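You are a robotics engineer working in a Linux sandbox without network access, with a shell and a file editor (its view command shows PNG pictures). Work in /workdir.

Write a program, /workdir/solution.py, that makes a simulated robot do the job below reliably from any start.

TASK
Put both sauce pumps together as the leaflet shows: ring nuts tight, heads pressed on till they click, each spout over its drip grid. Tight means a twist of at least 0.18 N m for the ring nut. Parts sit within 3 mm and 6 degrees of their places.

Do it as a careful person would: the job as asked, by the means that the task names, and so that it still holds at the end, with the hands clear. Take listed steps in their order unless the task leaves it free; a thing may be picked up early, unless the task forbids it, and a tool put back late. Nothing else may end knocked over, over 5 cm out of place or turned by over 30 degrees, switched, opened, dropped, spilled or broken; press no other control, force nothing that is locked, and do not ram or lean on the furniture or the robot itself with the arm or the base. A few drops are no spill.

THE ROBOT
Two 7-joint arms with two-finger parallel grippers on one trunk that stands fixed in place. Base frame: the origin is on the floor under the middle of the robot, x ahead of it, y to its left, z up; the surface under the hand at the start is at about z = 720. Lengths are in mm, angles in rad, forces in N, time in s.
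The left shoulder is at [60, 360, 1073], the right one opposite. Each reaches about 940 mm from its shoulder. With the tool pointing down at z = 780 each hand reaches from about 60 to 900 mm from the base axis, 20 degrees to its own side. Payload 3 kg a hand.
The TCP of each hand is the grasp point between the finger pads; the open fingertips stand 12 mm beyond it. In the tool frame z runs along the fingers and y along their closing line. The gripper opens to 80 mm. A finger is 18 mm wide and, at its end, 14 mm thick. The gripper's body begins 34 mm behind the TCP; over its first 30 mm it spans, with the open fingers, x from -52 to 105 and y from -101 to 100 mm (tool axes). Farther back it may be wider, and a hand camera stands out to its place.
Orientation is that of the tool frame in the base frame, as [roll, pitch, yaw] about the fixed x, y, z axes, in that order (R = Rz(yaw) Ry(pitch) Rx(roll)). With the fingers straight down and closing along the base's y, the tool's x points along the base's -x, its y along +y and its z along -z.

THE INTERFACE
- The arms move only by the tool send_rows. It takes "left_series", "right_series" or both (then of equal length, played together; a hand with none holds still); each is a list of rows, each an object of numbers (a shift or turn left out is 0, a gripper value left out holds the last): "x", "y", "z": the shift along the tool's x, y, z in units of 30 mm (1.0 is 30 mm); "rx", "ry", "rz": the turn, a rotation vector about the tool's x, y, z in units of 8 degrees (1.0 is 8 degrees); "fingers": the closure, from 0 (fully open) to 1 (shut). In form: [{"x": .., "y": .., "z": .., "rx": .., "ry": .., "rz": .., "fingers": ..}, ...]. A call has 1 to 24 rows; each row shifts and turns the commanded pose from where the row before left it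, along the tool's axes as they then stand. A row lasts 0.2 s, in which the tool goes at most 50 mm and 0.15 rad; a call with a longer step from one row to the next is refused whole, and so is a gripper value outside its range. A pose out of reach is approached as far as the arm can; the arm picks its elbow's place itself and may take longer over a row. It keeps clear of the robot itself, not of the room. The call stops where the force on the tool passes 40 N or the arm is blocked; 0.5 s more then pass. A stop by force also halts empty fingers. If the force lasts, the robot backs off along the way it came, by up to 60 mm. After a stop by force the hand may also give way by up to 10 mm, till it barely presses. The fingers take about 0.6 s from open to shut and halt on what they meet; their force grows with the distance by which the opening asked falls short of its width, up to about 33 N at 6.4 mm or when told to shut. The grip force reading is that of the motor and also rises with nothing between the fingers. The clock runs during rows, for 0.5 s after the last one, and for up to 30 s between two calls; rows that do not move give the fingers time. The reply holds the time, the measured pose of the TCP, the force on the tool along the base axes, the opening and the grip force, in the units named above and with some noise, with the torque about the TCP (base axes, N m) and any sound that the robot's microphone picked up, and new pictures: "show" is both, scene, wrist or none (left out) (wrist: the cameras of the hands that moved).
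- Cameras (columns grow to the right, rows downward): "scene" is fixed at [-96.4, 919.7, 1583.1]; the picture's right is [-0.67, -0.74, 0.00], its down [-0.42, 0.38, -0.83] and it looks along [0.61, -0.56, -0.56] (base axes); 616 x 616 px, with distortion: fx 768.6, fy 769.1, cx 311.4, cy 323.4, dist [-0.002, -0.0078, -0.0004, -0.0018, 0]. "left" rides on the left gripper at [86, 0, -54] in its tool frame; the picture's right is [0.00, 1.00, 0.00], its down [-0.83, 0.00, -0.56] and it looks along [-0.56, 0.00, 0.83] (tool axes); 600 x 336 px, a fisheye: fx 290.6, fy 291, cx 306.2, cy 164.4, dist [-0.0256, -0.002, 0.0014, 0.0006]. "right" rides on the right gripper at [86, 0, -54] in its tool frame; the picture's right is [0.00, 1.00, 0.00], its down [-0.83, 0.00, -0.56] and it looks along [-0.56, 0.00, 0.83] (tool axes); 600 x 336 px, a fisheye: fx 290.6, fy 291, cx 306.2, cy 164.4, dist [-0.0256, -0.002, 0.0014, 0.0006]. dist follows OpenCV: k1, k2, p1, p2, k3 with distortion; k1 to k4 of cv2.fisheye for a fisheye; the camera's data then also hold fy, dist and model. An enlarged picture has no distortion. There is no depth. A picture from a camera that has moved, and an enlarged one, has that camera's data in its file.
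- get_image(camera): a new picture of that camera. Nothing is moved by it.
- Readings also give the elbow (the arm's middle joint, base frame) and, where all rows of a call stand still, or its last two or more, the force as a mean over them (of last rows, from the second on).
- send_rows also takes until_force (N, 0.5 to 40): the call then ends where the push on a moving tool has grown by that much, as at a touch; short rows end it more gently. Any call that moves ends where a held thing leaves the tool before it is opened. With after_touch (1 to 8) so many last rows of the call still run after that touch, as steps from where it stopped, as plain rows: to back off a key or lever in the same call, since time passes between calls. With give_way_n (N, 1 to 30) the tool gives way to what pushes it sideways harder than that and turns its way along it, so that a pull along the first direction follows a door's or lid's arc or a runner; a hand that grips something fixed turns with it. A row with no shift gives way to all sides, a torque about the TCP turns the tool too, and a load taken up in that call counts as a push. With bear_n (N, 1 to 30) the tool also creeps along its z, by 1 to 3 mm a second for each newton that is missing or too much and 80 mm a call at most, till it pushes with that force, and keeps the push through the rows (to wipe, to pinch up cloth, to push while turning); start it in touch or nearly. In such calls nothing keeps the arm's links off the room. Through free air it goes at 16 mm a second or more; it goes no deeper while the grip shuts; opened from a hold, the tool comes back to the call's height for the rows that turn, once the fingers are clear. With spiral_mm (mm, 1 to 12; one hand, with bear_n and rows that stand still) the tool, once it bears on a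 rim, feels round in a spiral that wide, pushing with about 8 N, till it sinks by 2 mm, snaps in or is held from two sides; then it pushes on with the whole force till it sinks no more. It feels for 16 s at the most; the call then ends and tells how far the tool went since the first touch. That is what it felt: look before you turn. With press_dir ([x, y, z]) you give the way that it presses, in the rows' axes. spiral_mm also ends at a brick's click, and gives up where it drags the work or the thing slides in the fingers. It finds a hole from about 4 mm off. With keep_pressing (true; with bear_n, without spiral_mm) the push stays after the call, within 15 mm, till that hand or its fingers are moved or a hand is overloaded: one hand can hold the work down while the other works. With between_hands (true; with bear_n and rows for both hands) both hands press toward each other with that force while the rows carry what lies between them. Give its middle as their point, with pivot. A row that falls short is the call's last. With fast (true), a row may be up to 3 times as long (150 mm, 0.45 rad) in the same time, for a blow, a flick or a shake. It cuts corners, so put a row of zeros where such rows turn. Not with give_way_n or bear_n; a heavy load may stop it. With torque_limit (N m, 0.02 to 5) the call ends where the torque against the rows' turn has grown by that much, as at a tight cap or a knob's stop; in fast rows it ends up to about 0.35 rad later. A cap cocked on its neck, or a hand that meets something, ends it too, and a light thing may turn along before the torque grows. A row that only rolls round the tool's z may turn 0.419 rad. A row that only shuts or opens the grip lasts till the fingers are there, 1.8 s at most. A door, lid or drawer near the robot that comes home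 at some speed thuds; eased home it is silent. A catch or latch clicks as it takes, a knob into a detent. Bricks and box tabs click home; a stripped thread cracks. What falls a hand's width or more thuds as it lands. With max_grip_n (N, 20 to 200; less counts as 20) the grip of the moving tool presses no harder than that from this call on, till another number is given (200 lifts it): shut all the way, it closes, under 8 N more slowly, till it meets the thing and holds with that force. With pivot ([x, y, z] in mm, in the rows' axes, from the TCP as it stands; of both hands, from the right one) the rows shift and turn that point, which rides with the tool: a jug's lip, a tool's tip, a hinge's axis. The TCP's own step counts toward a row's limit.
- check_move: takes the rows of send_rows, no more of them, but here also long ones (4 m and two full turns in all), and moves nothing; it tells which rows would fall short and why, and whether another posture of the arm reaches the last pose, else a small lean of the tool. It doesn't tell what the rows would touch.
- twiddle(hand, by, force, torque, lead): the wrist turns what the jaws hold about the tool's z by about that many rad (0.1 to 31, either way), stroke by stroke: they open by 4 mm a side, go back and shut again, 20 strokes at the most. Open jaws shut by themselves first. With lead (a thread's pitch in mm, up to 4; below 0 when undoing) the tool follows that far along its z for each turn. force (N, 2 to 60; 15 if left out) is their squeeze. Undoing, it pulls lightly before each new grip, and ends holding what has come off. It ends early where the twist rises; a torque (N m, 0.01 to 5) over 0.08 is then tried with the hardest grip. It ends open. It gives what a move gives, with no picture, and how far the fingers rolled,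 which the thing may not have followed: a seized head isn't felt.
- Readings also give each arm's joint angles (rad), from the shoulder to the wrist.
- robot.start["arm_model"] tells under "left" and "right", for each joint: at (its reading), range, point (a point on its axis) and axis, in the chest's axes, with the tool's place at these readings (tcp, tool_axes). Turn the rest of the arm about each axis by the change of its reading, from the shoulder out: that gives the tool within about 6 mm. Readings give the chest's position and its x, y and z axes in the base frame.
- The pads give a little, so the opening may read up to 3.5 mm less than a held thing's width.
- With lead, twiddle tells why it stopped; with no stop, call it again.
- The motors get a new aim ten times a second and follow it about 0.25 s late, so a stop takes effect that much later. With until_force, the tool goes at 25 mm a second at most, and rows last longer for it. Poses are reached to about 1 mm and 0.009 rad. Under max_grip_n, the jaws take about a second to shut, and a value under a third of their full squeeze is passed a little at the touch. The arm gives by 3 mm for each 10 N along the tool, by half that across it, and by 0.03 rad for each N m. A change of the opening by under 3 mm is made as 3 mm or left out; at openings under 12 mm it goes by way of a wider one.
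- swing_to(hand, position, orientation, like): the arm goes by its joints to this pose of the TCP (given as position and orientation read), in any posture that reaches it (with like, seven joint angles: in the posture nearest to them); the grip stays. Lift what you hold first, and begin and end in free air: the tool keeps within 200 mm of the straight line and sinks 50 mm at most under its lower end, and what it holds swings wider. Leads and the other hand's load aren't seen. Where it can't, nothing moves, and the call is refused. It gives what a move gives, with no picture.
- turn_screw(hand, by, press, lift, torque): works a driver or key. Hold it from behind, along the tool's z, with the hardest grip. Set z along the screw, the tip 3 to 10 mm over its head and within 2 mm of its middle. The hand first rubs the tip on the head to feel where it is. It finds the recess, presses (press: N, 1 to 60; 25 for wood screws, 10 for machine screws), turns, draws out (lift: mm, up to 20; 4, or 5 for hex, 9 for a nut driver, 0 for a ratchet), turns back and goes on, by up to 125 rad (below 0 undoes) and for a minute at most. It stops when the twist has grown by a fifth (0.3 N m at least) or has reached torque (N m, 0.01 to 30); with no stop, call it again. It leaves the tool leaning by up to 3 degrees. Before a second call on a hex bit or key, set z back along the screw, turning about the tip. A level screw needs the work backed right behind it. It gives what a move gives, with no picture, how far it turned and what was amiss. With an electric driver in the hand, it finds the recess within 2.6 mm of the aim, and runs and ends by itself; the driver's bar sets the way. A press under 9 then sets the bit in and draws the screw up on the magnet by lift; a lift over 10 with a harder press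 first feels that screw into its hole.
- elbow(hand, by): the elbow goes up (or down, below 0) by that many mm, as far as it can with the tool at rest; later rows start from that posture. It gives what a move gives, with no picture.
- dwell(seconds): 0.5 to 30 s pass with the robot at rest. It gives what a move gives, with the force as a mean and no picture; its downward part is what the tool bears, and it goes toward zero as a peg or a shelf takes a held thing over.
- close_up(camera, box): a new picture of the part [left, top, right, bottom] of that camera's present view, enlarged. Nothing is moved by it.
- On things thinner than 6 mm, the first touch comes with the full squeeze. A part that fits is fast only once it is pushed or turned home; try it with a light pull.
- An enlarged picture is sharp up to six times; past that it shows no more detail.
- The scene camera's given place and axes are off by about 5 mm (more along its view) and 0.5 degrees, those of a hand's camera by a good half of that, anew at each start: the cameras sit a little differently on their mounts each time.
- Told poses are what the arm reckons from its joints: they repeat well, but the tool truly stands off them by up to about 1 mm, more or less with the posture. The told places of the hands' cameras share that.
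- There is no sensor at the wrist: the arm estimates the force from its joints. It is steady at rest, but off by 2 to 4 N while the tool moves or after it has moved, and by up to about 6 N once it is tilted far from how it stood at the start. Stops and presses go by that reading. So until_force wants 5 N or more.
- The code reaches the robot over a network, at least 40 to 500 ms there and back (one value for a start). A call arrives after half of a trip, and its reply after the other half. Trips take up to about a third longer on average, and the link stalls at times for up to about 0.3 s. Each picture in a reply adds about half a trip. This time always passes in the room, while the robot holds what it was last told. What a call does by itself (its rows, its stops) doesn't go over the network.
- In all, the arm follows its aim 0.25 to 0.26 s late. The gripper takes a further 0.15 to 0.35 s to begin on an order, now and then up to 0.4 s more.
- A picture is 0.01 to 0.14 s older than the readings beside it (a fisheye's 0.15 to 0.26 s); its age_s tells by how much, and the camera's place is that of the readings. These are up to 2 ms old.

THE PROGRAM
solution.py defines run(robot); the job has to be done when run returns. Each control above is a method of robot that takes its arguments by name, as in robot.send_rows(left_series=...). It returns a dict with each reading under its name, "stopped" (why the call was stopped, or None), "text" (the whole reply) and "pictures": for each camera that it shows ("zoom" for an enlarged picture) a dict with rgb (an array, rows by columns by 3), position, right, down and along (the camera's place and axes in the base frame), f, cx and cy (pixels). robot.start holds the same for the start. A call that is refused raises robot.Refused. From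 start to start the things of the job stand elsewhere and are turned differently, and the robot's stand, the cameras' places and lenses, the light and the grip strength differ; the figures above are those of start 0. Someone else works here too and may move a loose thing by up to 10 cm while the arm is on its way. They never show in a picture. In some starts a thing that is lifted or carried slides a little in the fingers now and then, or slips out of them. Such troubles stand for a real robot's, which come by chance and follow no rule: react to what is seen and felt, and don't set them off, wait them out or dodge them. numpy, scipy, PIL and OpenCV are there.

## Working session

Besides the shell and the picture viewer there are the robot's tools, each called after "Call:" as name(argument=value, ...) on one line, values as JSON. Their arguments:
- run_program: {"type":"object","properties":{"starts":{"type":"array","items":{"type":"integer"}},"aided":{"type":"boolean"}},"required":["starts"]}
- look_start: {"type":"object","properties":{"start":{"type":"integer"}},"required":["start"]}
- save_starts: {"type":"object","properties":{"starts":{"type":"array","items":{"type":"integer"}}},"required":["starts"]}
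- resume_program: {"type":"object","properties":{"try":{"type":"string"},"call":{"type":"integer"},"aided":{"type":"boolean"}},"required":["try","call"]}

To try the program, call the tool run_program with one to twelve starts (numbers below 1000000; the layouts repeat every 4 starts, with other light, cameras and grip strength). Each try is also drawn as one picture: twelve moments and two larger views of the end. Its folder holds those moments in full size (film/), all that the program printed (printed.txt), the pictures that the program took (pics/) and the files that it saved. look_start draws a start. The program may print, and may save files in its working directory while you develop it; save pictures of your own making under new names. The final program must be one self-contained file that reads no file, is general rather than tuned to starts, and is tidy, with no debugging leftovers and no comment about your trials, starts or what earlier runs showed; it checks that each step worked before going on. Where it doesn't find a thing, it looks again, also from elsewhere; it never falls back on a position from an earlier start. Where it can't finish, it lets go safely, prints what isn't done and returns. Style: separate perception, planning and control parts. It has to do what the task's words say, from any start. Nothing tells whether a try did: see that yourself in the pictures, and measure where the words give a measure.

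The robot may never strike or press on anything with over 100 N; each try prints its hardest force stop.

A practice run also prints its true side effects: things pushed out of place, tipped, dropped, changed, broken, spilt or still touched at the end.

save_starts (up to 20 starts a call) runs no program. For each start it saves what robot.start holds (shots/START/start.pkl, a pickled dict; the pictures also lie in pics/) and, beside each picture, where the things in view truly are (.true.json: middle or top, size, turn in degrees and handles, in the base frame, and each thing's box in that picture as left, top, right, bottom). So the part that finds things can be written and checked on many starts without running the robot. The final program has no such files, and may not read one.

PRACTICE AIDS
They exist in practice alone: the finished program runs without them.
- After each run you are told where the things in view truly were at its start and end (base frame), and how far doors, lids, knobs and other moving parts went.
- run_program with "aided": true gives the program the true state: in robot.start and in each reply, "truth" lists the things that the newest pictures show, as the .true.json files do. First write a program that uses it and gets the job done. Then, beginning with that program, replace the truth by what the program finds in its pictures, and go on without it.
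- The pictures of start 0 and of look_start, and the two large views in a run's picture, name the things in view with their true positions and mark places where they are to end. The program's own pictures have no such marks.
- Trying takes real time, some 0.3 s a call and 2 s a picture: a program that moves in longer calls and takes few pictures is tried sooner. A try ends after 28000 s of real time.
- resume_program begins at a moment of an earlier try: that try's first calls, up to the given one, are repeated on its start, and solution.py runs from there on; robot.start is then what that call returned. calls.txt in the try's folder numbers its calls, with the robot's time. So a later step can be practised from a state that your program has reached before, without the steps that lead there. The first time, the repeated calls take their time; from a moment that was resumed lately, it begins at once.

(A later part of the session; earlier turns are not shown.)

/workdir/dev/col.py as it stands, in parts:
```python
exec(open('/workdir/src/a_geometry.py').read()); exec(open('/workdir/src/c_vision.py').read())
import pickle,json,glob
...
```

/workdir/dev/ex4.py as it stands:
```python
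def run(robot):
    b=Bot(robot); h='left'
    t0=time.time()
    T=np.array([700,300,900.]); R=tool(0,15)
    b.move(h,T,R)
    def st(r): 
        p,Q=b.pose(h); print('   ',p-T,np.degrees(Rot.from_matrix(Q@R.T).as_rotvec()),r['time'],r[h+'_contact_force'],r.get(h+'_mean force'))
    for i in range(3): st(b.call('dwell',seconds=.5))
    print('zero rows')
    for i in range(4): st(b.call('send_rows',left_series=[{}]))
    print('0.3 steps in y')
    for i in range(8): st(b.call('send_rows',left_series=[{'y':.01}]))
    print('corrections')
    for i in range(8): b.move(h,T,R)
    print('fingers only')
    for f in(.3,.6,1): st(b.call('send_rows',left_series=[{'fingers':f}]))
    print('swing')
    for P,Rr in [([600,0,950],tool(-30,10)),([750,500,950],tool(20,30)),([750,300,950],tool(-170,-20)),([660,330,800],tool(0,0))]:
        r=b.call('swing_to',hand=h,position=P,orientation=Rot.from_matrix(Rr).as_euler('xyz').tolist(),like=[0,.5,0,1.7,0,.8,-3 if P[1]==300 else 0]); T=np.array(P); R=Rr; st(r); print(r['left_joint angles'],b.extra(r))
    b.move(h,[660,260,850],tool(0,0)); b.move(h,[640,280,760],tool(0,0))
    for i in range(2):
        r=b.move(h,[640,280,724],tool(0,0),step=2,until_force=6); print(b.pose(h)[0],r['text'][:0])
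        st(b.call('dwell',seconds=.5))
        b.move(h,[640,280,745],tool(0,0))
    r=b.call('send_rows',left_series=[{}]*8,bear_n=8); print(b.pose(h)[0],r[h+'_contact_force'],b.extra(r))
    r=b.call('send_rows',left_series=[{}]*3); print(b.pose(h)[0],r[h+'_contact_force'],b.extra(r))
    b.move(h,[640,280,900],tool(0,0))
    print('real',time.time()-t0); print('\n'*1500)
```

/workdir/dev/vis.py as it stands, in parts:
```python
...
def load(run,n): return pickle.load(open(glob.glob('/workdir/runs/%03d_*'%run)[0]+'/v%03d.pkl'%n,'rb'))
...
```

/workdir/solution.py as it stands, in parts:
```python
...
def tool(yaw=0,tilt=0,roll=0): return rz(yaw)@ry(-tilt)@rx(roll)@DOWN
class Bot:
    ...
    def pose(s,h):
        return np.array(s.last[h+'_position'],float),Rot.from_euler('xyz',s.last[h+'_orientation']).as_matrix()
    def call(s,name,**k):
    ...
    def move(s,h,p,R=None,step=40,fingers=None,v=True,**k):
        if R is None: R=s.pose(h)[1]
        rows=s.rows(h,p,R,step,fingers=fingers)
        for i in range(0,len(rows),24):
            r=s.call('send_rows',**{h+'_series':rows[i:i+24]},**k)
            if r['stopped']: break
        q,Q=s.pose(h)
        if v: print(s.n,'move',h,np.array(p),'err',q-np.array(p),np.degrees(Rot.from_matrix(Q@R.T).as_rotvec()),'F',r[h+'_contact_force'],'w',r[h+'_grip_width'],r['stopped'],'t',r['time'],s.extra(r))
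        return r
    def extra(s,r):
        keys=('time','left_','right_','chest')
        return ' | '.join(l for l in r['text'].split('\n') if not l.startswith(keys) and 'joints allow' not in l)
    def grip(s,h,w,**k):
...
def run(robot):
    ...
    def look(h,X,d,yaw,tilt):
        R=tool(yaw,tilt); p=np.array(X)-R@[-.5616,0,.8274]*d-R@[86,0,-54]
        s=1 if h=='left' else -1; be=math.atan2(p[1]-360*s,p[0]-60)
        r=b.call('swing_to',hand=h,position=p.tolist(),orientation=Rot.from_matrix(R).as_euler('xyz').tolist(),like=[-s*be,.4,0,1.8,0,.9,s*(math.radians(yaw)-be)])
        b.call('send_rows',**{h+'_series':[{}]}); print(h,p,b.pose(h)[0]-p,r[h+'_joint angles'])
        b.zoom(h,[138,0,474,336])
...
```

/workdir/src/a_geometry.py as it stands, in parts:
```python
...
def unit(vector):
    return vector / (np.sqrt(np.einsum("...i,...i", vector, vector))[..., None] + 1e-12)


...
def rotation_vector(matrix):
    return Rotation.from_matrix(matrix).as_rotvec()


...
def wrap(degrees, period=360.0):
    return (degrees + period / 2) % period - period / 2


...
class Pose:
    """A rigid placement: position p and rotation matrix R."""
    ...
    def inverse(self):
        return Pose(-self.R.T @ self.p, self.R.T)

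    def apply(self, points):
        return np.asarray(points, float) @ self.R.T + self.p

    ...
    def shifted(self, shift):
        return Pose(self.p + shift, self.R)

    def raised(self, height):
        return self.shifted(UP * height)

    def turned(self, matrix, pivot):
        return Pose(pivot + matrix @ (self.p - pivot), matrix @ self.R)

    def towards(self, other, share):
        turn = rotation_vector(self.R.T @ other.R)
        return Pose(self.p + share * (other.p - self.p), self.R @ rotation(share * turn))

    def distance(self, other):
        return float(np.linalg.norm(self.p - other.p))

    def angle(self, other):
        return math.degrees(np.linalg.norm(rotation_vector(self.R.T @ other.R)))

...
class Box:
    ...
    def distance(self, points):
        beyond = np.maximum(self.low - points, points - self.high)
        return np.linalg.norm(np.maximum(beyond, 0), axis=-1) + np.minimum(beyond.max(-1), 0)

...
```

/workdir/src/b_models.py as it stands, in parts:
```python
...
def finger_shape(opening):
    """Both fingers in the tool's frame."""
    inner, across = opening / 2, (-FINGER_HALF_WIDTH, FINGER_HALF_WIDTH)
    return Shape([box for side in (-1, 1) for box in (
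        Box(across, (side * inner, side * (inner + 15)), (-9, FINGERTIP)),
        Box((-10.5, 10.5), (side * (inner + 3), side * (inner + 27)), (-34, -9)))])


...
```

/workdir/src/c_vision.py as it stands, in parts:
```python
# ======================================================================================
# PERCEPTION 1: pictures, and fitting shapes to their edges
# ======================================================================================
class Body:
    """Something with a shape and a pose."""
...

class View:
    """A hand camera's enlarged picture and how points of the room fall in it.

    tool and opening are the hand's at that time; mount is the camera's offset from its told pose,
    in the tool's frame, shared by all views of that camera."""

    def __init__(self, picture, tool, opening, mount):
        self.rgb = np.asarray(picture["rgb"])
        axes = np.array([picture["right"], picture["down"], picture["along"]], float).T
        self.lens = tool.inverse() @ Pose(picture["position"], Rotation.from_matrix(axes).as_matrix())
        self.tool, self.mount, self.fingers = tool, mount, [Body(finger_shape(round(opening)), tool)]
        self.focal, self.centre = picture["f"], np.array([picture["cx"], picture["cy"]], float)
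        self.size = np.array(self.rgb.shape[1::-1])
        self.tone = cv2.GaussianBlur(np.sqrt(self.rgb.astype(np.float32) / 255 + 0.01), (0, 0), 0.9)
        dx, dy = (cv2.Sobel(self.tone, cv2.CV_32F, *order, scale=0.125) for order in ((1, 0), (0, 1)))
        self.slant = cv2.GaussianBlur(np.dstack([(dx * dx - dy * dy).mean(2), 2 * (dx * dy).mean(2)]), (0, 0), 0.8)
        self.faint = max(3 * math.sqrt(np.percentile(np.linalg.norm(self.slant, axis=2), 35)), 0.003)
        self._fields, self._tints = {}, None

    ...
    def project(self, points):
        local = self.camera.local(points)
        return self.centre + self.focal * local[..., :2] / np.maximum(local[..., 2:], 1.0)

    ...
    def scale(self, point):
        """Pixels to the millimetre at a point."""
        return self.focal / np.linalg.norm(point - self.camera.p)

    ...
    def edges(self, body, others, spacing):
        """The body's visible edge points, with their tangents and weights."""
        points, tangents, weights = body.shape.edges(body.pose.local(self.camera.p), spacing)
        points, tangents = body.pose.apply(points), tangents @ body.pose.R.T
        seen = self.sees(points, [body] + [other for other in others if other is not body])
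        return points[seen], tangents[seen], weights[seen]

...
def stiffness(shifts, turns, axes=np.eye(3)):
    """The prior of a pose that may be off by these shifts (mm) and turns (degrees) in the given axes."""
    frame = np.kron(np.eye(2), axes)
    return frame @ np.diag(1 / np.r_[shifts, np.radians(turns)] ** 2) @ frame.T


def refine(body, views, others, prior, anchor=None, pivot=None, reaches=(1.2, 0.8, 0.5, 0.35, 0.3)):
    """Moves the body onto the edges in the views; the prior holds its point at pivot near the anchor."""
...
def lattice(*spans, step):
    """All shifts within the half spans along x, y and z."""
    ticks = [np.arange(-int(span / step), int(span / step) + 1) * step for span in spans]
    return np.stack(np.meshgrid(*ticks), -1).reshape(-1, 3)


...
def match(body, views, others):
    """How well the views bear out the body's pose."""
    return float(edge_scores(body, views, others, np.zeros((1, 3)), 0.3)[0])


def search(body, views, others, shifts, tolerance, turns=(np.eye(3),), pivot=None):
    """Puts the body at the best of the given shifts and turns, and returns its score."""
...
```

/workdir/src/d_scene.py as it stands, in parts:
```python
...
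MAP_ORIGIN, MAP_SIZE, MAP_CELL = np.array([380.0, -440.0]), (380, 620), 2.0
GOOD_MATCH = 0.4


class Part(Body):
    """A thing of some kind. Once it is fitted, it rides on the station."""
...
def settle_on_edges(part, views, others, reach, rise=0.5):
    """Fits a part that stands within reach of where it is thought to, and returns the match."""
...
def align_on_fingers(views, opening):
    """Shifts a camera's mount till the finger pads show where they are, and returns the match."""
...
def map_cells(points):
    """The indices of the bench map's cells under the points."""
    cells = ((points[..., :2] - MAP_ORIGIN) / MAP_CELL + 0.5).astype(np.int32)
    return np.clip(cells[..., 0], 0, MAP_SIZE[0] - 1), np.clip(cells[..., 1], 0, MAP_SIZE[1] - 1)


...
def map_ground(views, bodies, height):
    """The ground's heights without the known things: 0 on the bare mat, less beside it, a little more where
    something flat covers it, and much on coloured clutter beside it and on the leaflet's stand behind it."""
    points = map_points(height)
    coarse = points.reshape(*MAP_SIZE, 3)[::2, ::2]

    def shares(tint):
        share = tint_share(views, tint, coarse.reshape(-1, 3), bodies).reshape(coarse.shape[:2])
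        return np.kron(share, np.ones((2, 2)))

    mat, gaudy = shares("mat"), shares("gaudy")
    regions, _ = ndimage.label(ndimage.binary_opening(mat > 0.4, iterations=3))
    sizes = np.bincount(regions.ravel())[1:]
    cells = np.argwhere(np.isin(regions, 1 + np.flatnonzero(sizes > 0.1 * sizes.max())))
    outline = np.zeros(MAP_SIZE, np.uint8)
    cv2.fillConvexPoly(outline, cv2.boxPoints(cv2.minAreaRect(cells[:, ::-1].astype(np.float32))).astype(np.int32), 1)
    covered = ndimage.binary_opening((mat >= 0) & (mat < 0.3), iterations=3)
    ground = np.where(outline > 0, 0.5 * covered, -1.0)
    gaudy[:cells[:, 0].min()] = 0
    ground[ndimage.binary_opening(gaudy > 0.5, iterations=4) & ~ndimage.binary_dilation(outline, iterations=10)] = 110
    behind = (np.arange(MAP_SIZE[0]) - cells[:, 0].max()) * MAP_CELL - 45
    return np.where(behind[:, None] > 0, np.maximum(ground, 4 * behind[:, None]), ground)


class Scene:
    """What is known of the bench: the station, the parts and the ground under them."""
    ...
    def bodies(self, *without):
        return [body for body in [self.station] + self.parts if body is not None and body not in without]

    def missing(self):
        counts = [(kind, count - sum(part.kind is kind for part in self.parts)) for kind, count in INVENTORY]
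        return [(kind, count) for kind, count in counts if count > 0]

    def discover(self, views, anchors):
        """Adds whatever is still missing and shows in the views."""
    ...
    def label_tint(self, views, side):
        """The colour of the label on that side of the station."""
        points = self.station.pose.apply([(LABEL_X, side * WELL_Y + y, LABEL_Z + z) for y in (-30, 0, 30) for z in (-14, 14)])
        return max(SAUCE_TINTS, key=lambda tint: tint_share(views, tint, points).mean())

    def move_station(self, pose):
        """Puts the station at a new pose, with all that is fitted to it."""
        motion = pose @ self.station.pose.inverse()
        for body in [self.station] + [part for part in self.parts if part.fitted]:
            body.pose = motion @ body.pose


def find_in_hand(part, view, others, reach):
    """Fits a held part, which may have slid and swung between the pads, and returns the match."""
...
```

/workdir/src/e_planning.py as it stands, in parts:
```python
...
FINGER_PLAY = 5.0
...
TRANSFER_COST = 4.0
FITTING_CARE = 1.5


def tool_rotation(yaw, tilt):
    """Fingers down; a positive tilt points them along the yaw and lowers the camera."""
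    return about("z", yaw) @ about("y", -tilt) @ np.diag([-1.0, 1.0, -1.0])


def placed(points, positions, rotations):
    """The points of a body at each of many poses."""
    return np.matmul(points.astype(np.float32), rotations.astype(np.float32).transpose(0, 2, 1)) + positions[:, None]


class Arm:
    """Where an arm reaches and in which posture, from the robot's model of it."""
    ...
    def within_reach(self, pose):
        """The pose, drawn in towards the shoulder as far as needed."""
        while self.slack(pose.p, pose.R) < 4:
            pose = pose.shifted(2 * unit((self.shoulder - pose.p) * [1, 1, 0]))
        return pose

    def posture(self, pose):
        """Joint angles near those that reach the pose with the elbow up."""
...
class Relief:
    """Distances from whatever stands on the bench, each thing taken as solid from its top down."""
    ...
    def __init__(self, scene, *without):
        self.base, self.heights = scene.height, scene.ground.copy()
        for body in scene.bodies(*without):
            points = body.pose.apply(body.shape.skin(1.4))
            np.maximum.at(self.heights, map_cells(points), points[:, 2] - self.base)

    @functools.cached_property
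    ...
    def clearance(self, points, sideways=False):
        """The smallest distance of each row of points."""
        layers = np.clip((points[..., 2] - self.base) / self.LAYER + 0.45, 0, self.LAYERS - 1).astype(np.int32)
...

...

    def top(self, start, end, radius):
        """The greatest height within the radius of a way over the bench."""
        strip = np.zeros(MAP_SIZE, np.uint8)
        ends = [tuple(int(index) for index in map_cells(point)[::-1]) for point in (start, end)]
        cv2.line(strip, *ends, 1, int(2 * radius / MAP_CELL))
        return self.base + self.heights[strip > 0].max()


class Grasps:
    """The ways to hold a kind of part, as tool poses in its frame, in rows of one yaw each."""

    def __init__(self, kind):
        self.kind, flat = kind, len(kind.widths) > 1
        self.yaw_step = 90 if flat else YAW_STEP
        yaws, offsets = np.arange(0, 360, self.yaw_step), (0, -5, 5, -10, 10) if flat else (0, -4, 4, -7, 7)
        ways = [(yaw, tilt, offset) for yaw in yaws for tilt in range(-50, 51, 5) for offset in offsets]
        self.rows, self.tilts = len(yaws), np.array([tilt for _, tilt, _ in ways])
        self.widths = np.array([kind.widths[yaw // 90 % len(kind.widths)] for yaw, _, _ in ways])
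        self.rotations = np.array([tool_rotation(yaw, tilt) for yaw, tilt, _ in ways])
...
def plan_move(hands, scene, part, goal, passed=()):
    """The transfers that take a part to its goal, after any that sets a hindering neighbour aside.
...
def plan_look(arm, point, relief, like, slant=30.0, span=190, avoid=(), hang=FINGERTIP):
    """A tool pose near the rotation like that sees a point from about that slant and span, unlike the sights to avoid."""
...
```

```bash
cd /workdir && python3 - <<'E'
import re
p='src/e_planning.py'; s=open(p).read()
a=s.index("\n    def top(self, start, end, radius):"); b=s.index("\n\nclass Grasps:")
s=s[:a]+s[b:]
s=s.replace("""        self.base, self.heights = scene.height, scene.ground.copy()
        for body in scene.bodies(*without):
            points = body.pose.apply(body.shape.skin(1.4))
            np.maximum.at(self.heights, map_cells(points), points[:, 2] - self.base)
""","""        self.base, self.heights, self.top = scene.height, scene.ground.copy(), scene.height + CLUTTER_HEIGHT
        for body in scene.bodies(*without):
            points = body.pose.apply(body.shape.skin(1.4))
            np.maximum.at(self.heights, map_cells(points), points[:, 2] - self.base)
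            self.top = max(self.top, points[:, 2].max())
""")
s=s.replace("FITTING_CARE = 1.5\n","FITTING_CARE = 1.5\nSWING_SAG = 65.0\n")
s+='''

def plan_way(arm, relief, start, end, points):
    """The two poses between which a hand that fills the points has to swing on its way; none if it can go straight."""
    poses = [start.towards(end, share) for share in np.linspace(0, 1, 12)]
    cloud = np.array([pose.apply(points) for pose in poses])
    if start.distance(end) < 200 and start.angle(end) < 50:
        room = relief.clearance(cloud)
        if room.min() >= min(15, max(min(room[0], room[-1]) - 1, 4)):
            return []
    height = relief.top + SWING_SAG + max(pose.p[2] - held[:, 2].min() for pose, held in zip(poses, cloud))
    return [arm.within_reach(pose.raised(max(height - pose.p[2], 0))) for pose in (start, end)]
'''
open(p,'w').write(s)
p='src/d_scene.py'; s=open(p).read()
s=s.replace("GOOD_MATCH = 0.4\n","CLUTTER_HEIGHT = 110.0\nGOOD_MATCH = 0.4\n")
s=s.replace("""    ground[ndimage.binary_opening(gaudy > 0.5, iterations=4) & ~ndimage.binary_dilation(outline, iterations=10)] = 110
""","""    clutter = ndimage.binary_opening(gaudy > 0.5, iterations=4) & ~ndimage.binary_dilation(outline, iterations=10)
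    ground[clutter] = CLUTTER_HEIGHT
""")
open(p,'w').write(s)
E
cat > src/f_control.py <<'E'


# ======================================================================================
# CONTROL 1: one hand
# ======================================================================================

ROWS_PER_CALL, SHIFT_UNIT, TURN_UNIT = 24, 30.0, math.radians(8)
TOUCH_FORCE = 7.0


class Setback(Exception):
    """Something has not gone as planned, and the step has to be taken up anew."""


def row_between(start, end):
    step = start.inverse() @ end
    values = np.r_[step.p / SHIFT_UNIT, rotation_vector(step.R) / TURN_UNIT]
    return dict(zip(("x", "y", "z", "rx", "ry", "rz"), values.tolist()))


class Hand:
    """An arm with its gripper, its camera and the part that it holds (load, at hold in the tool's frame)."""

    def __init__(self, robot, side):
        self.robot, self.side, self.arm = robot, side, Arm(robot.start, side)
        self.mount, self.load, self.hold, self.parked = Pose(), None, None, False
        self.read(robot.start)
        picture = robot.start["pictures"][side]
        self.lens = self.pose.inverse() @ camera_pose(picture)
        self.focal, self.centre = picture["f"], np.array([picture["cx"], picture["cy"]])
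        self.frame = np.array(np.shape(picture["rgb"])[1::-1])

    def read(self, reply):
        position, orientation, self.opening, force, moment = (
            reply[f"{self.side}_{name}"] for name in ("position", "orientation", "grip_width", "contact_force", "moment"))
        self.pose = Pose(position, Rotation.from_euler("xyz", orientation).as_matrix())
        self.force, self.moment, self.report = np.array(force), np.array(moment), reply["text"]
        if self.load:
            self.load.pose = self.pose @ self.hold

    def send(self, rows, **options):
        """Plays the rows and returns why they were stopped, if they were."""
        reply = self.robot.send_rows(**{self.side + "_series": rows}, **options)
        self.read(reply)
        return reply["stopped"]

    def follow(self, poses, **options):
        """Takes the tool through the poses, a row for each."""
        for first in range(0, len(poses), ROWS_PER_CALL):
            leg = [self.pose] + poses[first:first + ROWS_PER_CALL]
            stopped = self.send([row_between(start, end) for start, end in zip(leg, leg[1:])], **options)
            if stopped:
                return stopped
        return None

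    def glide(self, goal, step=30.0, **options):
        """Goes straight to a pose, by that many millimetres a row."""
        count = math.ceil(max(self.pose.distance(goal) / step, self.pose.angle(goal) / 6.5, 1))
        return self.follow([self.pose.towards(goal, (row + 1) / count) for row in range(count)], **options)

    def move(self, goal):
        """Goes straight to a pose through free air."""
        if self.glide(goal):
            raise Setback(f"the {self.side} hand met something on its way")

    def trim(self, goal, tolerance=0.35):
        """Goes to a pose and corrects what the arm's friction leaves over."""
        for _ in range(4):
            if self.pose.distance(goal) < tolerance and self.pose.angle(goal) < 0.6 * tolerance:
                return
            self.move(goal)

    def feel(self, goal, step=2.0, force=TOUCH_FORCE):
        """Creeps towards a pose and returns whether it touched something."""
        return bool(self.glide(goal, step, until_force=force))

    def swing(self, goal):
        """Goes by the joints to a pose, in the arm's best posture."""
        reply = self.robot.swing_to(hand=self.side, position=goal.p.tolist(), like=self.arm.posture(goal),
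                                    orientation=Rotation.from_matrix(goal.R).as_euler("xyz").tolist())
        self.read(reply)
        self.parked = False
        if reply["stopped"]:
            raise Setback(f"the {self.side} hand met something on its way")

    def settle(self):
        for _ in range(4):
            before = self.pose
            self.send([{}])
            if self.pose.distance(before) < 0.25:
                return

    def open(self, opening=FULL_OPENING):
        self.load = None
        if abs(self.opening - min(opening, FULL_OPENING)) > 1.5:
            self.send([{"fingers": max(1 - opening / FULL_OPENING, 0.0)}])

    def shut(self):
        self.send([{"fingers": 1.0}])

    def carry(self, part):
        """Takes note of where the part lies in the hand."""
        self.load, self.hold = part, self.pose.inverse() @ part.pose

    def holding(self, pose):
        """The tool's pose that has the load at this pose."""
        return pose @ self.hold.inverse()

    def outline(self):
        """Points on the hand and its load, in the tool's frame."""
        points = [finger_shape(round(self.opening)).skin(10.0), PALM.skin(20.0)]
        return np.vstack(points + ([self.hold.apply(self.load.shape.skin(8.0))] if self.load else []))

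    def photograph(self, points=None):
        """An enlarged view of the points, or of the whole middle of the camera's picture."""
        self.settle()
        middle, half = self.frame / 2, self.frame[1] / 2
        if points is not None:
            local = (self.pose @ self.mount @ self.lens).local(points)
            angles = np.arctan2(np.linalg.norm(local[:, :2], axis=1), local[:, 2])
            pixels = np.clip(self.centre + self.focal * angles[:, None] * unit(local[:, :2]), 0, self.frame)
            half = min(max(np.ptp(pixels, axis=0).max() / 2 + 8, self.frame[0] / 12), half)
            middle = np.clip((pixels.min(0) + pixels.max(0)) / 2, half, self.frame - half)
        reply = self.robot.close_up(camera=self.side, box=[int(edge) for edge in (*(middle - half), *(middle + half))])
        return View(reply["pictures"]["zoom"], self.pose, self.opening, self.mount)
E
python3 - <<'E'
p='/workdir/src/c_vision.py'; s=open(p).read()
s=s.replace("""        axes = np.array([picture["right"], picture["down"], picture["along"]], float).T
        self.lens = tool.inverse() @ Pose(picture["position"], Rotation.from_matrix(axes).as_matrix())
""","""        self.lens = tool.inverse() @ camera_pose(picture)
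""")
s=s.replace('''class View:
''','''def camera_pose(picture):
    axes = np.array([picture["right"], picture["down"], picture["along"]], float).T
    return Pose(picture["position"], Rotation.from_matrix(axes).as_matrix())


class View:
''')
open(p,'w').write(s)
E
cat > src/g_bench.py <<'E'


# ======================================================================================
# CONTROL 2: looking at, taking and bringing things
# ======================================================================================

REST_PLACE = np.array([430.0, 450.0, 1060.0])
SURVEY = {"right": [((740, -100, 730), 400, 0, -10), ((770, 90, 750), 400, 30, 12), ((740, -60, 730), 400, -25, 5)],
          "left": [((730, 30, 740), 400, -20, 0), ((780, 190, 770), 350, 35, 18), ((760, 190, 750), 380, 0, -14),
                   ((780, 220, 770), 350, -45, 8), ((750, 470, 730), 400, 0, -10), ((750, 470, 730), 400, 28, 8)]}


def outline_of(body, low=-np.inf, high=np.inf):
    """Points of the room on the body, between two heights of its own."""
    skin = body.shape.skin(5.0)
    return body.pose.apply(skin[(skin[:, 2] >= low) & (skin[:, 2] <= high)])


class Bench:
    """Both hands at work on the scene."""

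    def __init__(self, robot):
        self.hands, self.scene = [Hand(robot, "right"), Hand(robot, "left")], Scene()

    def travel(self, hand, goal):
        """Takes a hand to a pose, over whatever stands between, with the other hand out of the way."""
        for other in self.hands:
            if other is not hand and not other.parked:
                self.go(other, Pose(REST_PLACE * [1, other.arm.sign, 1], tool_rotation(0, 0)))
                other.parked = True
        self.go(hand, goal)

    def go(self, hand, goal):
        if self.scene.ground is None:
            return hand.swing(goal)
        way = plan_way(hand.arm, Relief(self.scene, hand.load), hand.pose, goal, hand.outline())
        if way:
            if hand.pose.distance(way[0]) > 3:
                hand.move(way[0])
            hand.swing(way[1])
        if hand.pose.distance(goal) > 3 or not way:
            hand.move(goal)
        hand.parked = False

    def survey(self):
        """Looks the bench over with both cameras and returns the views."""
        views = []
        for hand in self.hands:
            own = []
            for point, span, yaw, tilt in SURVEY[hand.side]:
                turn = tool_rotation(yaw, tilt)
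                self.travel(hand, Pose(point - turn @ (LENS + span * hand.lens.axis), turn))
                own.append(hand.photograph())
            align_on_fingers(own, hand.opening)
            views += own
        self.scene.discover(views, [(hand.mount, Pose(hand.mount.p)) for hand in self.hands])
        return views

    def look_at(self, hand, point, like=None, **wishes):
        """Brings a hand to where its camera sees the point."""
        pose = plan_look(hand.arm, point, Relief(self.scene, hand.load), hand.pose.R if like is None else like, **wishes)
        if pose is None:
            raise Setback(f"the {hand.side} camera has no way to look at a part")
        self.travel(hand, pose)

    def confirm(self, part, view, reach):
        """Corrects a standing part's pose from a view, if it is within reach of where it is thought to be."""
        before = part.pose
        score = settle_on_edges(part, [view], self.scene.bodies(), reach)
        note("confirm", part, view, self.scene.bodies(), before, score)  #dev
        if score < part.kind.sure - 0.1:
            part.pose = before
            raise Setback(f"the {part.kind.name} is not where it was")

    def take(self, transfer):
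        """Picks a part up."""
        hand, part = transfer.hand, transfer.part
        self.look_at(hand, part.middle, (part.pose @ transfer.grasp).R, span=240)
        self.confirm(part, hand.photograph(), 5)
        hand.open(transfer.width + 2 * FINGER_PLAY)
        rise = outline_of(part)[:, 2].max() - part.pose.p[2] - part.kind.floor + 20
        self.travel(hand, (part.pose @ transfer.grasp).raised(rise))
        self.confirm(part, hand.photograph(outline_of(part)), 3)
        grasp = part.pose @ transfer.grasp
        hand.trim(grasp.raised(rise - 10), 0.7)
        if hand.feel(grasp, 4.0):
            raise Setback(f"the fingers met something beside the {part.kind.name}")
        hand.trim(grasp, 0.6)
        hand.shut()
        note("grip", part.kind.name, hand.opening, transfer.width)  #dev
        if abs(hand.opening - transfer.width + 1) > 3.5:
            raise Setback(f"the fingers did not close on the {part.kind.name}")
        hand.carry(part)
        hand.hold = hand.hold.shifted([0, -hand.hold.p[1], 0])
        hand.move(hand.pose.raised(30))

    def check_load(self, hand, view, reach):
        """Corrects where the load lies in the hand."""
        part = hand.load
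        before = part.pose
        score = find_in_hand(part, view, self.scene.bodies(), reach)
        note("in hand", part, view, self.scene.bodies(), before, score)  #dev
        hand.carry(part)
        return score

    def let_go(self, hand, width):
        """Opens the fingers a little and draws them away upwards."""
        part = hand.load
        hand.open(width + 2 * FINGER_PLAY)
        hand.move(hand.pose.raised(outline_of(part)[:, 2].max() - part.pose.p[2] - part.kind.floor + 25))

    def set_down(self, transfer):
        """Stands the load on the mat."""
        hand, part = transfer.hand, transfer.part
        self.travel(hand, hand.holding(transfer.goal.raised(25)))
        self.check_load(hand, hand.photograph(outline_of(part)), 4)
        hand.trim(hand.holding(transfer.goal.raised(6)), 0.7)
        hand.feel(hand.holding(transfer.goal.raised(-4)), 1.0)
        self.let_go(hand, transfer.width)
        part.pose = transfer.goal
        self.confirm(part, hand.photograph(outline_of(part)), 5)

    def fetch(self, part, goal, passed=()):
        """Takes the part up in a way that suits the goal, and returns that transfer."""
        for _ in range(5):
            route = plan_move(self.hands, self.scene, part, goal, passed)
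            if not route:
                break
            note("route", route)  #dev
            self.take(route[0])
            if len(route) == 1:
                return route[0]
            self.set_down(route[0])
        raise Setback(f"there is no way to bring the {part.kind.name} to its place")
E
cat > src/h_job.py <<'E'


# ======================================================================================
# THE JOB
# ======================================================================================


class Job:
    def __init__(self, robot):
        self.bench = Bench(robot)
        self.scene = self.bench.scene
        self.pumps, self.done = {1: {}, -1: {}}, 0

    def loose(self, kind, side):
        return max((part for part in self.scene.parts if part.kind is kind and not part.fitted),
                   key=lambda part: side * self.scene.station.pose.local(part.pose.p)[1])

    def see_station(self, view):
        station = self.scene.station
        probe = Part(STATION, station.pose)
        score = settle_on_edges(probe, [view], self.scene.parts, 2)
        note("station", probe, view, self.scene.parts, station.pose, score)  #dev
        self.scene.move_station(probe.pose)

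    def see_guide(self, guide, view):
        if guide.kind is STATION:
            return self.see_station(view)
        before = guide.pose
        lean = 3 if guide.kind in PLUNGERS.values() else 0.02
        search(guide, [view], self.scene.bodies(), lattice(2, 2, 0, step=0.5), 0.6)
        refine(guide, [view], self.scene.bodies(), stiffness((3, 3, 0.7), (lean, lean, 2 if guide.kind.period else 0.02)),
               reaches=(0.8, 0.5, 0.35, 0.3))
        note("guide", guide, view, self.scene.bodies(), before, match(guide, [view], self.scene.bodies()))  #dev

    def bring(self, kind, side, guide, offset, entry, passed=()):
        """Fetches a part and holds it just over its way in, which is entry above its place at offset from the guide."""
        part = self.loose(kind, side)
        transfer = self.bench.fetch(part, guide.pose @ offset, passed)
        hand, offset = transfer.hand, guide.pose.inverse() @ transfer.goal

        def over(height):
            goal = guide.pose @ offset
            if guide.kind in PLUNGERS.values():
                goal = goal.turned(swing(guide.pose.axis, UP), guide.pose.apply([0, 0, 78]))
            return hand.holding(goal.raised(height))

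        self.bench.travel(hand, over(entry + 70))
        view = hand.photograph()
        self.bench.check_load(hand, view, 4)
        self.see_station(view)
        for gap in (25, 6):
            hand.trim(over(entry + gap), 0.8)
            mouth = (guide.pose @ offset).p[2] + entry - guide.pose.p[2]
            view = hand.photograph(None if guide.kind is STATION else
                                   np.vstack([outline_of(part), outline_of(guide, mouth - 25)]))
            self.bench.check_load(hand, view, 1)
            self.see_guide(guide, view)
        hand.trim(over(entry + 3))
        note("lined up", hand.pose.p - over(entry + 3).p, hand.pose.angle(over(0)))  #dev
        return transfer, over

    def finish(self, transfer, side, name):
        hand, part = transfer.hand, transfer.part
        note("release at", self.scene.station.pose.local(part.pose.p), hand.force)  #dev
        self.bench.let_go(hand, transfer.width)
        part.fitted, self.pumps[side][name] = True, part
        return hand, part

    def review(self, hand, part, z):
        part.pose = Pose(np.append(part.pose.p[:2], self.scene.height + z), swing(part.pose.axis, UP) @ part.pose.R)
        self.bench.look_at(hand, part.pose.apply(part.shape.middle), slant=45)
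        view = hand.photograph(outline_of(part))
        before = part.pose
        search(part, [view], self.scene.bodies(), lattice(2, 2, 8, step=1), 1)
        refine(part, [view], self.scene.bodies(), stiffness((2, 2, 5), (1, 1, 3 if part.kind.period else 0.02)))
        note("review", part, view, self.scene.bodies(), before, match(part, [view], self.scene.bodies()))  #dev
        note("rests at", self.scene.station.pose.local(part.pose.p))  #dev

    def grid(self, side):
        transfer, over = self.bring(GRID, side, self.scene.station, Pose((SEAT_X, side * WELL_Y, 11)), 4)
        transfer.hand.feel(over(0), 1.0)
        self.review(*self.finish(transfer, side, "grid"), 8)

    def lid(self, side):
        transfer, over = self.bring(LID, side, self.scene.station, Pose((WELL_X, side * WELL_Y, 85)), 7)
        transfer.hand.feel(over(-4), 1.0)
        self.review(*self.finish(transfer, side, "lid"), 85)

    def barrel(self, side):
        transfer, over = self.bring(BARREL, side, self.pumps[side]["lid"], Pose((0, 0, -49)), 80)
        transfer.hand.feel(over(74), 1.0) or transfer.hand.feel(over(5), 4.0) or transfer.hand.feel(over(-4), 1.0)
        self.review(*self.finish(transfer, side, "barrel"), 36)

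    def ball(self, side):
        transfer, over = self.bring(BALL, side, self.pumps[side]["barrel"], Pose((0, 0, 94)), 0)
        transfer.hand.feel(over(0), 1.0)
        hand, part = self.finish(transfer, side, "ball")
        barrel = self.pumps[side]["barrel"]
        part.pose = barrel.pose.raised(5)
        self.bench.look_at(hand, barrel.pose.apply([0, 0, 80]), slant=0, span=150)
        view = hand.photograph(outline_of(barrel, 80))
        note("bore", barrel, view, self.scene.bodies(), barrel.pose, 0)  #dev

    def spring(self, side):
        transfer, over = self.bring(SPRING, side, self.pumps[side]["barrel"], Pose((0, 0, 63)), 29)
        transfer.hand.feel(over(23), 1.0) or transfer.hand.feel(over(0), 2.0)
        hand, part = self.finish(transfer, side, "spring")
        barrel = self.pumps[side]["barrel"]
        part.pose = barrel.pose.raised(15)
        self.bench.look_at(hand, barrel.pose.apply([0, 0, 80]), slant=10, span=150)
        view = hand.photograph(outline_of(barrel, 80))
        note("bore", barrel, view, self.scene.bodies(), barrel.pose, 0)  #dev

    def plunger(self, side):
        transfer, over = self.bring(PLUNGERS[self.tints[side]], side, self.pumps[side]["barrel"], Pose((0, 0, 60)), 32)
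        transfer.hand.feel(over(26), 1.0) or transfer.hand.feel(over(0), 2.0)
        self.review(*self.finish(transfer, side, "plunger"), 96)

    def work(self):
        if self.scene.station is None:
            views = self.bench.survey()
            self.tints = {side: self.scene.label_tint(views, side) for side in (1, -1)}
            note("survey", self.scene.missing(), self.scene.height, self.tints)  #dev
        steps = [(step, side) for step in (self.grid, self.lid, self.barrel, self.ball, self.spring, self.plunger) for side in (1, -1)]
        while self.done < len(steps):
            checkpoint(self)  #dev
            step, side = steps[self.done]
            step(side)
            self.done += 1
        checkpoint(self)  #dev


def run(robot):
    job = Job(robot)
    job.work()
E
cat > dev/tail.py <<'E'


# ---------------- development harness ----------------
import os, pickle, time, traceback, copyreg, sys
np.set_printoptions(precision=2, suppress=True, linewidth=200)
DEV = dict(n=0, t=0.0, pic=0, base=0)
_KINDS = {k.name: k for k in [STATION] + [k for k, _ in INVENTORY]}
_LOG = None


def log(*a):
    global _LOG
    _LOG = _LOG or open('log.txt', 'a', buffering=1)
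    print(f"[{DEV['n']}|{DEV['t']:.0f}]", *a, file=_LOG)


def _draw(view, body, others, before):
    im = view.rgb[..., ::-1].copy()
    for pose, col in ((body.pose, (0, 255, 0)),):
        b = Body(body.shape, pose)
        P, T, w = view.edges(b, [o for o in others if o is not body], 7 / view.scale(b.middle))
        for u in view.project(P):
            cv2.circle(im, (int(u[0] * 16), int(u[1] * 16)), 12, col, -1, cv2.LINE_AA, 4)
    return im


def note(what, *a):
    if what == 'route':
        for T in a[0]:
            p, q = T.part.pose @ T.grasp, T.goal @ T.grasp
            log('  route', T.part.kind.name, T.hand.side, 'cost %.1f tilt %.0f yaw %.0f->%.0f' % (T.cost, np.degrees(np.arcsin(-T.grasp.R[2, 0])), wrap(p.yaw + 180), wrap(q.yaw + 180)), 'to', T.goal.p.round())
    elif len(a) >= 5 and isinstance(a[1], View):
        body, view, others, before, score = a[:5]
        DEV['pic'] += 1
        name = f"o{DEV['n']:04d}_{DEV['pic'] % 10}"
        cv2.imwrite(name + '.jpg', _draw(view, body, others, before), [1, 92])
        d = body.pose.p - before.p
        r = np.degrees(rotation_vector(body.pose.R @ before.R.T))
        log(f'* {what} {body.kind.name} {score:.2f} at', body.pose.p.round(1), 'moved', d.round(1), 'turned', r.round(1), 'lean %.1f' % body.pose.lean, name, *a[5:])
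        with open(name + '.pkl', 'wb') as f:
            _Pick(f).dump(dict(body=body, before=before, others=list(others), view=_slim(view)))
    else:
        log('*', what, *a)


def _slim(view):
    c = view.tool @ view.lens
    return dict(picture=dict(jpg=cv2.imencode('.png', view.rgb)[1] if False else None, position=c.p, right=c.R[:, 0], down=c.R[:, 1], along=c.R[:, 2], f=view.focal, cx=view.centre[0], cy=view.centre[1]),
                file=getattr(view, 'file', None), tool=view.tool, opening=view.fingers[0].shape.solids[0].high[1] * -2, mount=view.mount)


_view_init = View.__init__


def _init(self, picture, *a):
    _view_init(self, picture, *a)
    self.file = picture.get('file')


View.__init__ = _init


class _Pick(pickle.Pickler):
    def persistent_id(self, o):
        if isinstance(o, Kind): return ('kind', o.name)
        if isinstance(o, Spy): return ('robot', 0)
        if isinstance(o, Shape):
            for k in _KINDS.values():
                if k.shape is o: return ('shape', k.name)
        if isinstance(o, type) and globals().get(o.__name__) is o and o.__module__ == Pose.__module__: return ('class', o.__name__)
        return None


class _Unpick(pickle.Unpickler):
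    def persistent_load(self, i):
        return {'kind': lambda: _KINDS[i[1]], 'shape': lambda: _KINDS[i[1]].shape, 'robot': lambda: DEV.get('robot'), 'class': lambda: globals()[i[1]]}[i[0]]()


def checkpoint(job, tag=''):
    with open(f"job{DEV['n']:04d}.pkl", 'wb') as f:
        _Pick(f).dump(job)
    log('==== checkpoint', job.done, tag, 'call', DEV['n'], 'real %.0f cpu %.0f' % (time.time() - DEV['t0'], time.process_time()))


class Spy:
    def __init__(self, robot):
        self.r, self.start, self.Refused = robot, robot.start, robot.Refused

    def __getattr__(self, name):
        def call(**k):
            try:
                r = getattr(self.r, name)(**k)
            except self.r.Refused as e:
                log('REFUSED', name, e); raise
            DEV['n'] += 1
            DEV['t'] = r.get('time', DEV['t'])
            for key, pic in (r.get('pictures') or {}).items():
                pic['file'] = os.path.abspath(f"p{DEV['n']:04d}_{key}.jpg")
                cv2.imwrite(pic['file'], np.asarray(pic['rgb'])[..., ::-1], [1, 97])
            h = k.get('hand') or ('left' if 'left_series' in k else 'right' if 'right_series' in k else None)
            if h:
                rows = k.get(h + '_series', [])
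                opts = {a: b for a, b in k.items() if a not in ('hand', 'position', 'orientation', 'like', h + '_series')}
                if rows and 'fingers' in rows[-1]: opts['fingers'] = round(rows[-1]['fingers'], 2)
                extra = ' | '.join(l for l in r['text'].split('\n') if l and not l.startswith(('time', 'left_', 'right_', 'chest')) and 'joints allow' not in l)
                if rows != [{}] or extra or r['stopped']:
                    log(name[:5], h[0], len(rows), opts or '', np.array(r[h + '_position']), 'F', np.array(r[h + '_contact_force']), 'M', np.array(r[h + '_moment']), 'w', r[h + '_grip_width'],
                        'STOP:' + r['stopped'] if r['stopped'] else '', extra, np.array(r[h + '_joint angles']).round(1) if name == 'swing_to' else '')
            return r
        return call


_run = run


def run(robot):
    DEV['t0'] = time.time()
    spy = DEV['robot'] = Spy(robot)
    try:
        if RESUME:
            with open(RESUME, 'rb') as f:
                job = _Unpick(f).load()
            DEV['n'] = int(RESUME[-8:-4])
            exec(RESUME_CODE or 'job.work()', globals(), dict(job=job))
        else:
            _run(spy)
    except Exception:
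        log(traceback.format_exc()); print(traceback.format_exc()[-600:])
    log('END real %.0f cpu %.0f' % (time.time() - DEV['t0'], time.process_time()))
    print('\n' * 1200)
E
cat > dev/build.py <<'E'
import glob,sys,re
src=''.join(open(f).read() for f in sorted(glob.glob('/workdir/src/[a-y]_*.py')))
a=sys.argv[1:]
if a[:1]==['final']:
    src=''.join(l for l in src.splitlines(True) if not l.rstrip().endswith('#dev'))
else:
    res=None
    if a:
        res=glob.glob(f'/workdir/runs/{a[0]}*/job{int(a[1]):04d}.pkl')[0]
    src+=open('/workdir/dev/tail.py').read()+(open(a[2]).read() if len(a)>2 else '')+f'\nRESUME={res!r}\nRESUME_CODE={"experiment(job)" if len(a)>2 else None!r}\n'
open('/workdir/solution.py','w').write(src); compile(src,'s','exec'); print(len(src.splitlines()),'lines')
E
python3 dev/build.py
```

```text
1684 lines
```

Call:
run_program(starts=[0,1])

```text
start 0: the program ran to its end; ended at 108 s after 90 calls; force stops 0; side effects: sp grid is still touched; picture: runs/011_start0/film.png
truly, at the start (base frame, mm): sauce station middle [767.0, 184.0, 769.0], turned -87.0 degrees; drip grid middle [618.0, 369.0, 730.0], turned -89.0 degrees; pump lid middle [864.0, 407.0, 738.0], turned -76.0 degrees; pump barrel middle [858.0, 547.0, 769.0], turned -106.0 degrees; valve ball middle [590.0, 227.0, 738.0], turned -100.0 degrees; spring middle [775.0, -67.0, 748.0], turned -104.0 degrees; plunger middle [733.0, 469.0, 762.0], turned -91.0 degrees; portion collar middle [755.0, 16.0, 729.0], turned -83.0 degrees; drip grid middle [617.0, 45.0, 730.0], turned -71.0 degrees; pump lid middle [866.0, -31.0, 738.0], turned -95.0 degrees; pump barrel middle [853.0, -172.0, 769.0], turned -101.0 degrees; valve ball middle [582.0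, 184.0, 738.0], turned -100.0 degrees; spring middle [711.0, -128.0, 748.0], turned -108.0 degrees; plunger middle [796.0, 568.0, 762.0], turned -99.0 degrees; portion collar middle [715.0, 33.0, 729.0], turned -85.0 degrees; ring nut middle [714.0, 388.0, 736.0], turned -116.0 degrees
truly, at the end (base frame, mm): sauce station middle [767.0, 184.0, 769.0], turned -87.0 degrees; drip grid middle [707.0, 240.0, 738.0], turned 94.0 degrees; pump lid middle [864.0, 407.0, 738.0], turned -76.0 degrees; pump barrel middle [858.0, 547.0, 769.0], turned -106.0 degrees; valve ball middle [590.0, 227.0, 738.0], turned -100.0 degrees; spring middle [775.0, -67.0, 748.0], turned -104.0 degrees; plunger middle [733.0, 469.0, 762.0], turned -91.0 degrees; portion collar middle [755.0, 16.0, 729.0], turned -83.0 degrees; drip grid middle [613.0, 43.0, 731.0], turned -71.0 degrees; pump lid middle [866.0, -31.0, 738.0], turned -95.0 degrees; pump barrel middle [853.0, -172.0, 769.0], turned -101.0 degrees; valve ball middle [582.0, 184.0, 738.0], turned -100.0 degrees; spring middle [711.0, -128.0, 748.0], turned -108.0 degrees; plunger middle [796.0, 568.0, 762.0], turned -99.0 degrees; portion collar middle [715.0, 33.0, 729.0], turned -85.0 degrees; ring nut middle [714.0, 388.0, 736.0], turned -116.0 degrees
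solution.py:1132: RuntimeWarning: invalid value encountered in arccos
  slants = np.degrees(np.arccos(-sights[:, 2]))
, line 1496, in grid
    transfer, over = self.bring(GRID, side, self.scene.station, Pose((SEAT_X, side * WELL_Y, 11)), 4)
                     ~~~~~~~~~~^^^^^^^^^^^^^^^^^^^^^^^^^^^^^^^^^^^^^^^^^^^^^^^^^^^^^^^^^^^^^^^^^^^^^^
  File "solution.py", line 1454, in bring
    transfer = self.bench.fetch(part, guide.pose @ offset, passed)
  File "solution.py", line 1412, in fetch
    self.take(route[0])
    ~~~~~~~~~^^^^^^^^^^
  File "solution.py", line 1374, in take
    raise Setback(f"the fingers did not close on the {part.kind.name}")
<run_path>.Setback: the fingers did not close on the drip grid

start 1: the program ran to its end; ended at 124 s after 87 calls; force stops 0; side effects: none; picture: runs/011_start1/film.png
truly, at the start (base frame, mm): sauce station middle [790.0, 208.0, 769.0], turned -94.0 degrees; drip grid middle [637.0, 274.0, 730.0], turned -101.0 degrees; pump lid middle [845.0, 405.0, 738.0], turned -87.0 degrees; pump barrel middle [945.0, 540.0, 766.0], turned -116.0 degrees; valve ball middle [586.0, 194.0, 738.0], turned -70.0 degrees; spring middle [789.0, -148.0, 748.0], turned -104.0 degrees; plunger middle [707.0, 564.0, 762.0], turned -64.0 degrees; portion collar middle [741.0, 28.0, 729.0], turned -104.0 degrees; drip grid middle [607.0, 67.0, 730.0], turned -87.0 degrees; pump lid middle [844.0, -31.0, 738.0], turned -72.0 degrees; pump barrel middle [868.0, -183.0, 769.0], turned -94.0 degrees; valve ball middle [602.0, 152.0, 738.0], turned -70.0 degrees; spring middle [703.0, -140.0, 748.0], turned -72.0 degrees; plunger middle [815.0, 535.0, 762.0], turned -101.0 degrees; portion collar middle [662.0,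 57.0, 729.0], turned -104.0 degrees; ring nut middle [741.0, 411.0, 736.0], turned -81.0 degrees
truly, at the end (base frame, mm): sauce station middle [790.0, 208.0, 769.0], turned -94.0 degrees; drip grid middle [735.0, 270.0, 738.0], turned -93.0 degrees; pump lid middle [845.0, 405.0, 738.0], turned -87.0 degrees; pump barrel middle [945.0, 540.0, 766.0], turned -116.0 degrees; valve ball middle [586.0, 194.0, 738.0], turned -70.0 degrees; spring middle [789.0, -148.0, 748.0], turned -104.0 degrees; plunger middle [707.0, 564.0, 762.0], turned -64.0 degrees; portion collar middle [741.0, 28.0, 729.0], turned -104.0 degrees; drip grid middle [576.0, 11.0, 730.0], turned -82.0 degrees; pump lid middle [844.0, -31.0, 738.0], turned -72.0 degrees; pump barrel middle [868.0, -183.0, 769.0], turned -94.0 degrees; valve ball middle [602.0, 152.0, 738.0], turned -70.0 degrees; spring middle [703.0, -140.0, 748.0], turned -72.0 degrees; plunger middle [815.0, 535.0, 762.0], turned -101.0 degrees; portion collar middle [662.0, 57.0, 729.0], turned -104.0 degrees; ring nut middle [741.0, 411.0, 736.0], turned -81.0 degrees
solution.py:1132: RuntimeWarning: invalid value encountered in arccos
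  slants = np.degrees(np.arccos(-sights[:, 2]))
~~~~~~^^^^^^^^^^^^^^^^^^^^^^^^^^^^^^^^^^^^^^^^^^^^^^^^^^^^^^^^^^^^^^^^^^^^^^
  File "solution.py", line 1454, in bring
    transfer = self.bench.fetch(part, guide.pose @ offset, passed)
  File "solution.py", line 1412, in fetch
    self.take(route[0])
    ~~~~~~~~~^^^^^^^^^^
  File "solution.py", line 1365, in take
    self.confirm(part, hand.photograph(outline_of(part)), 3)
    ~~~~~~~~~~~~^^^^^^^^^^^^^^^^^^^^^^^^^^^^^^^^^^^^^^^^^^^^
  File "solution.py", line 1355, in confirm
    raise Setback(f"the {part.kind.name} is not where it was")
<run_path>.Setback: the drip grid is not where it was
```

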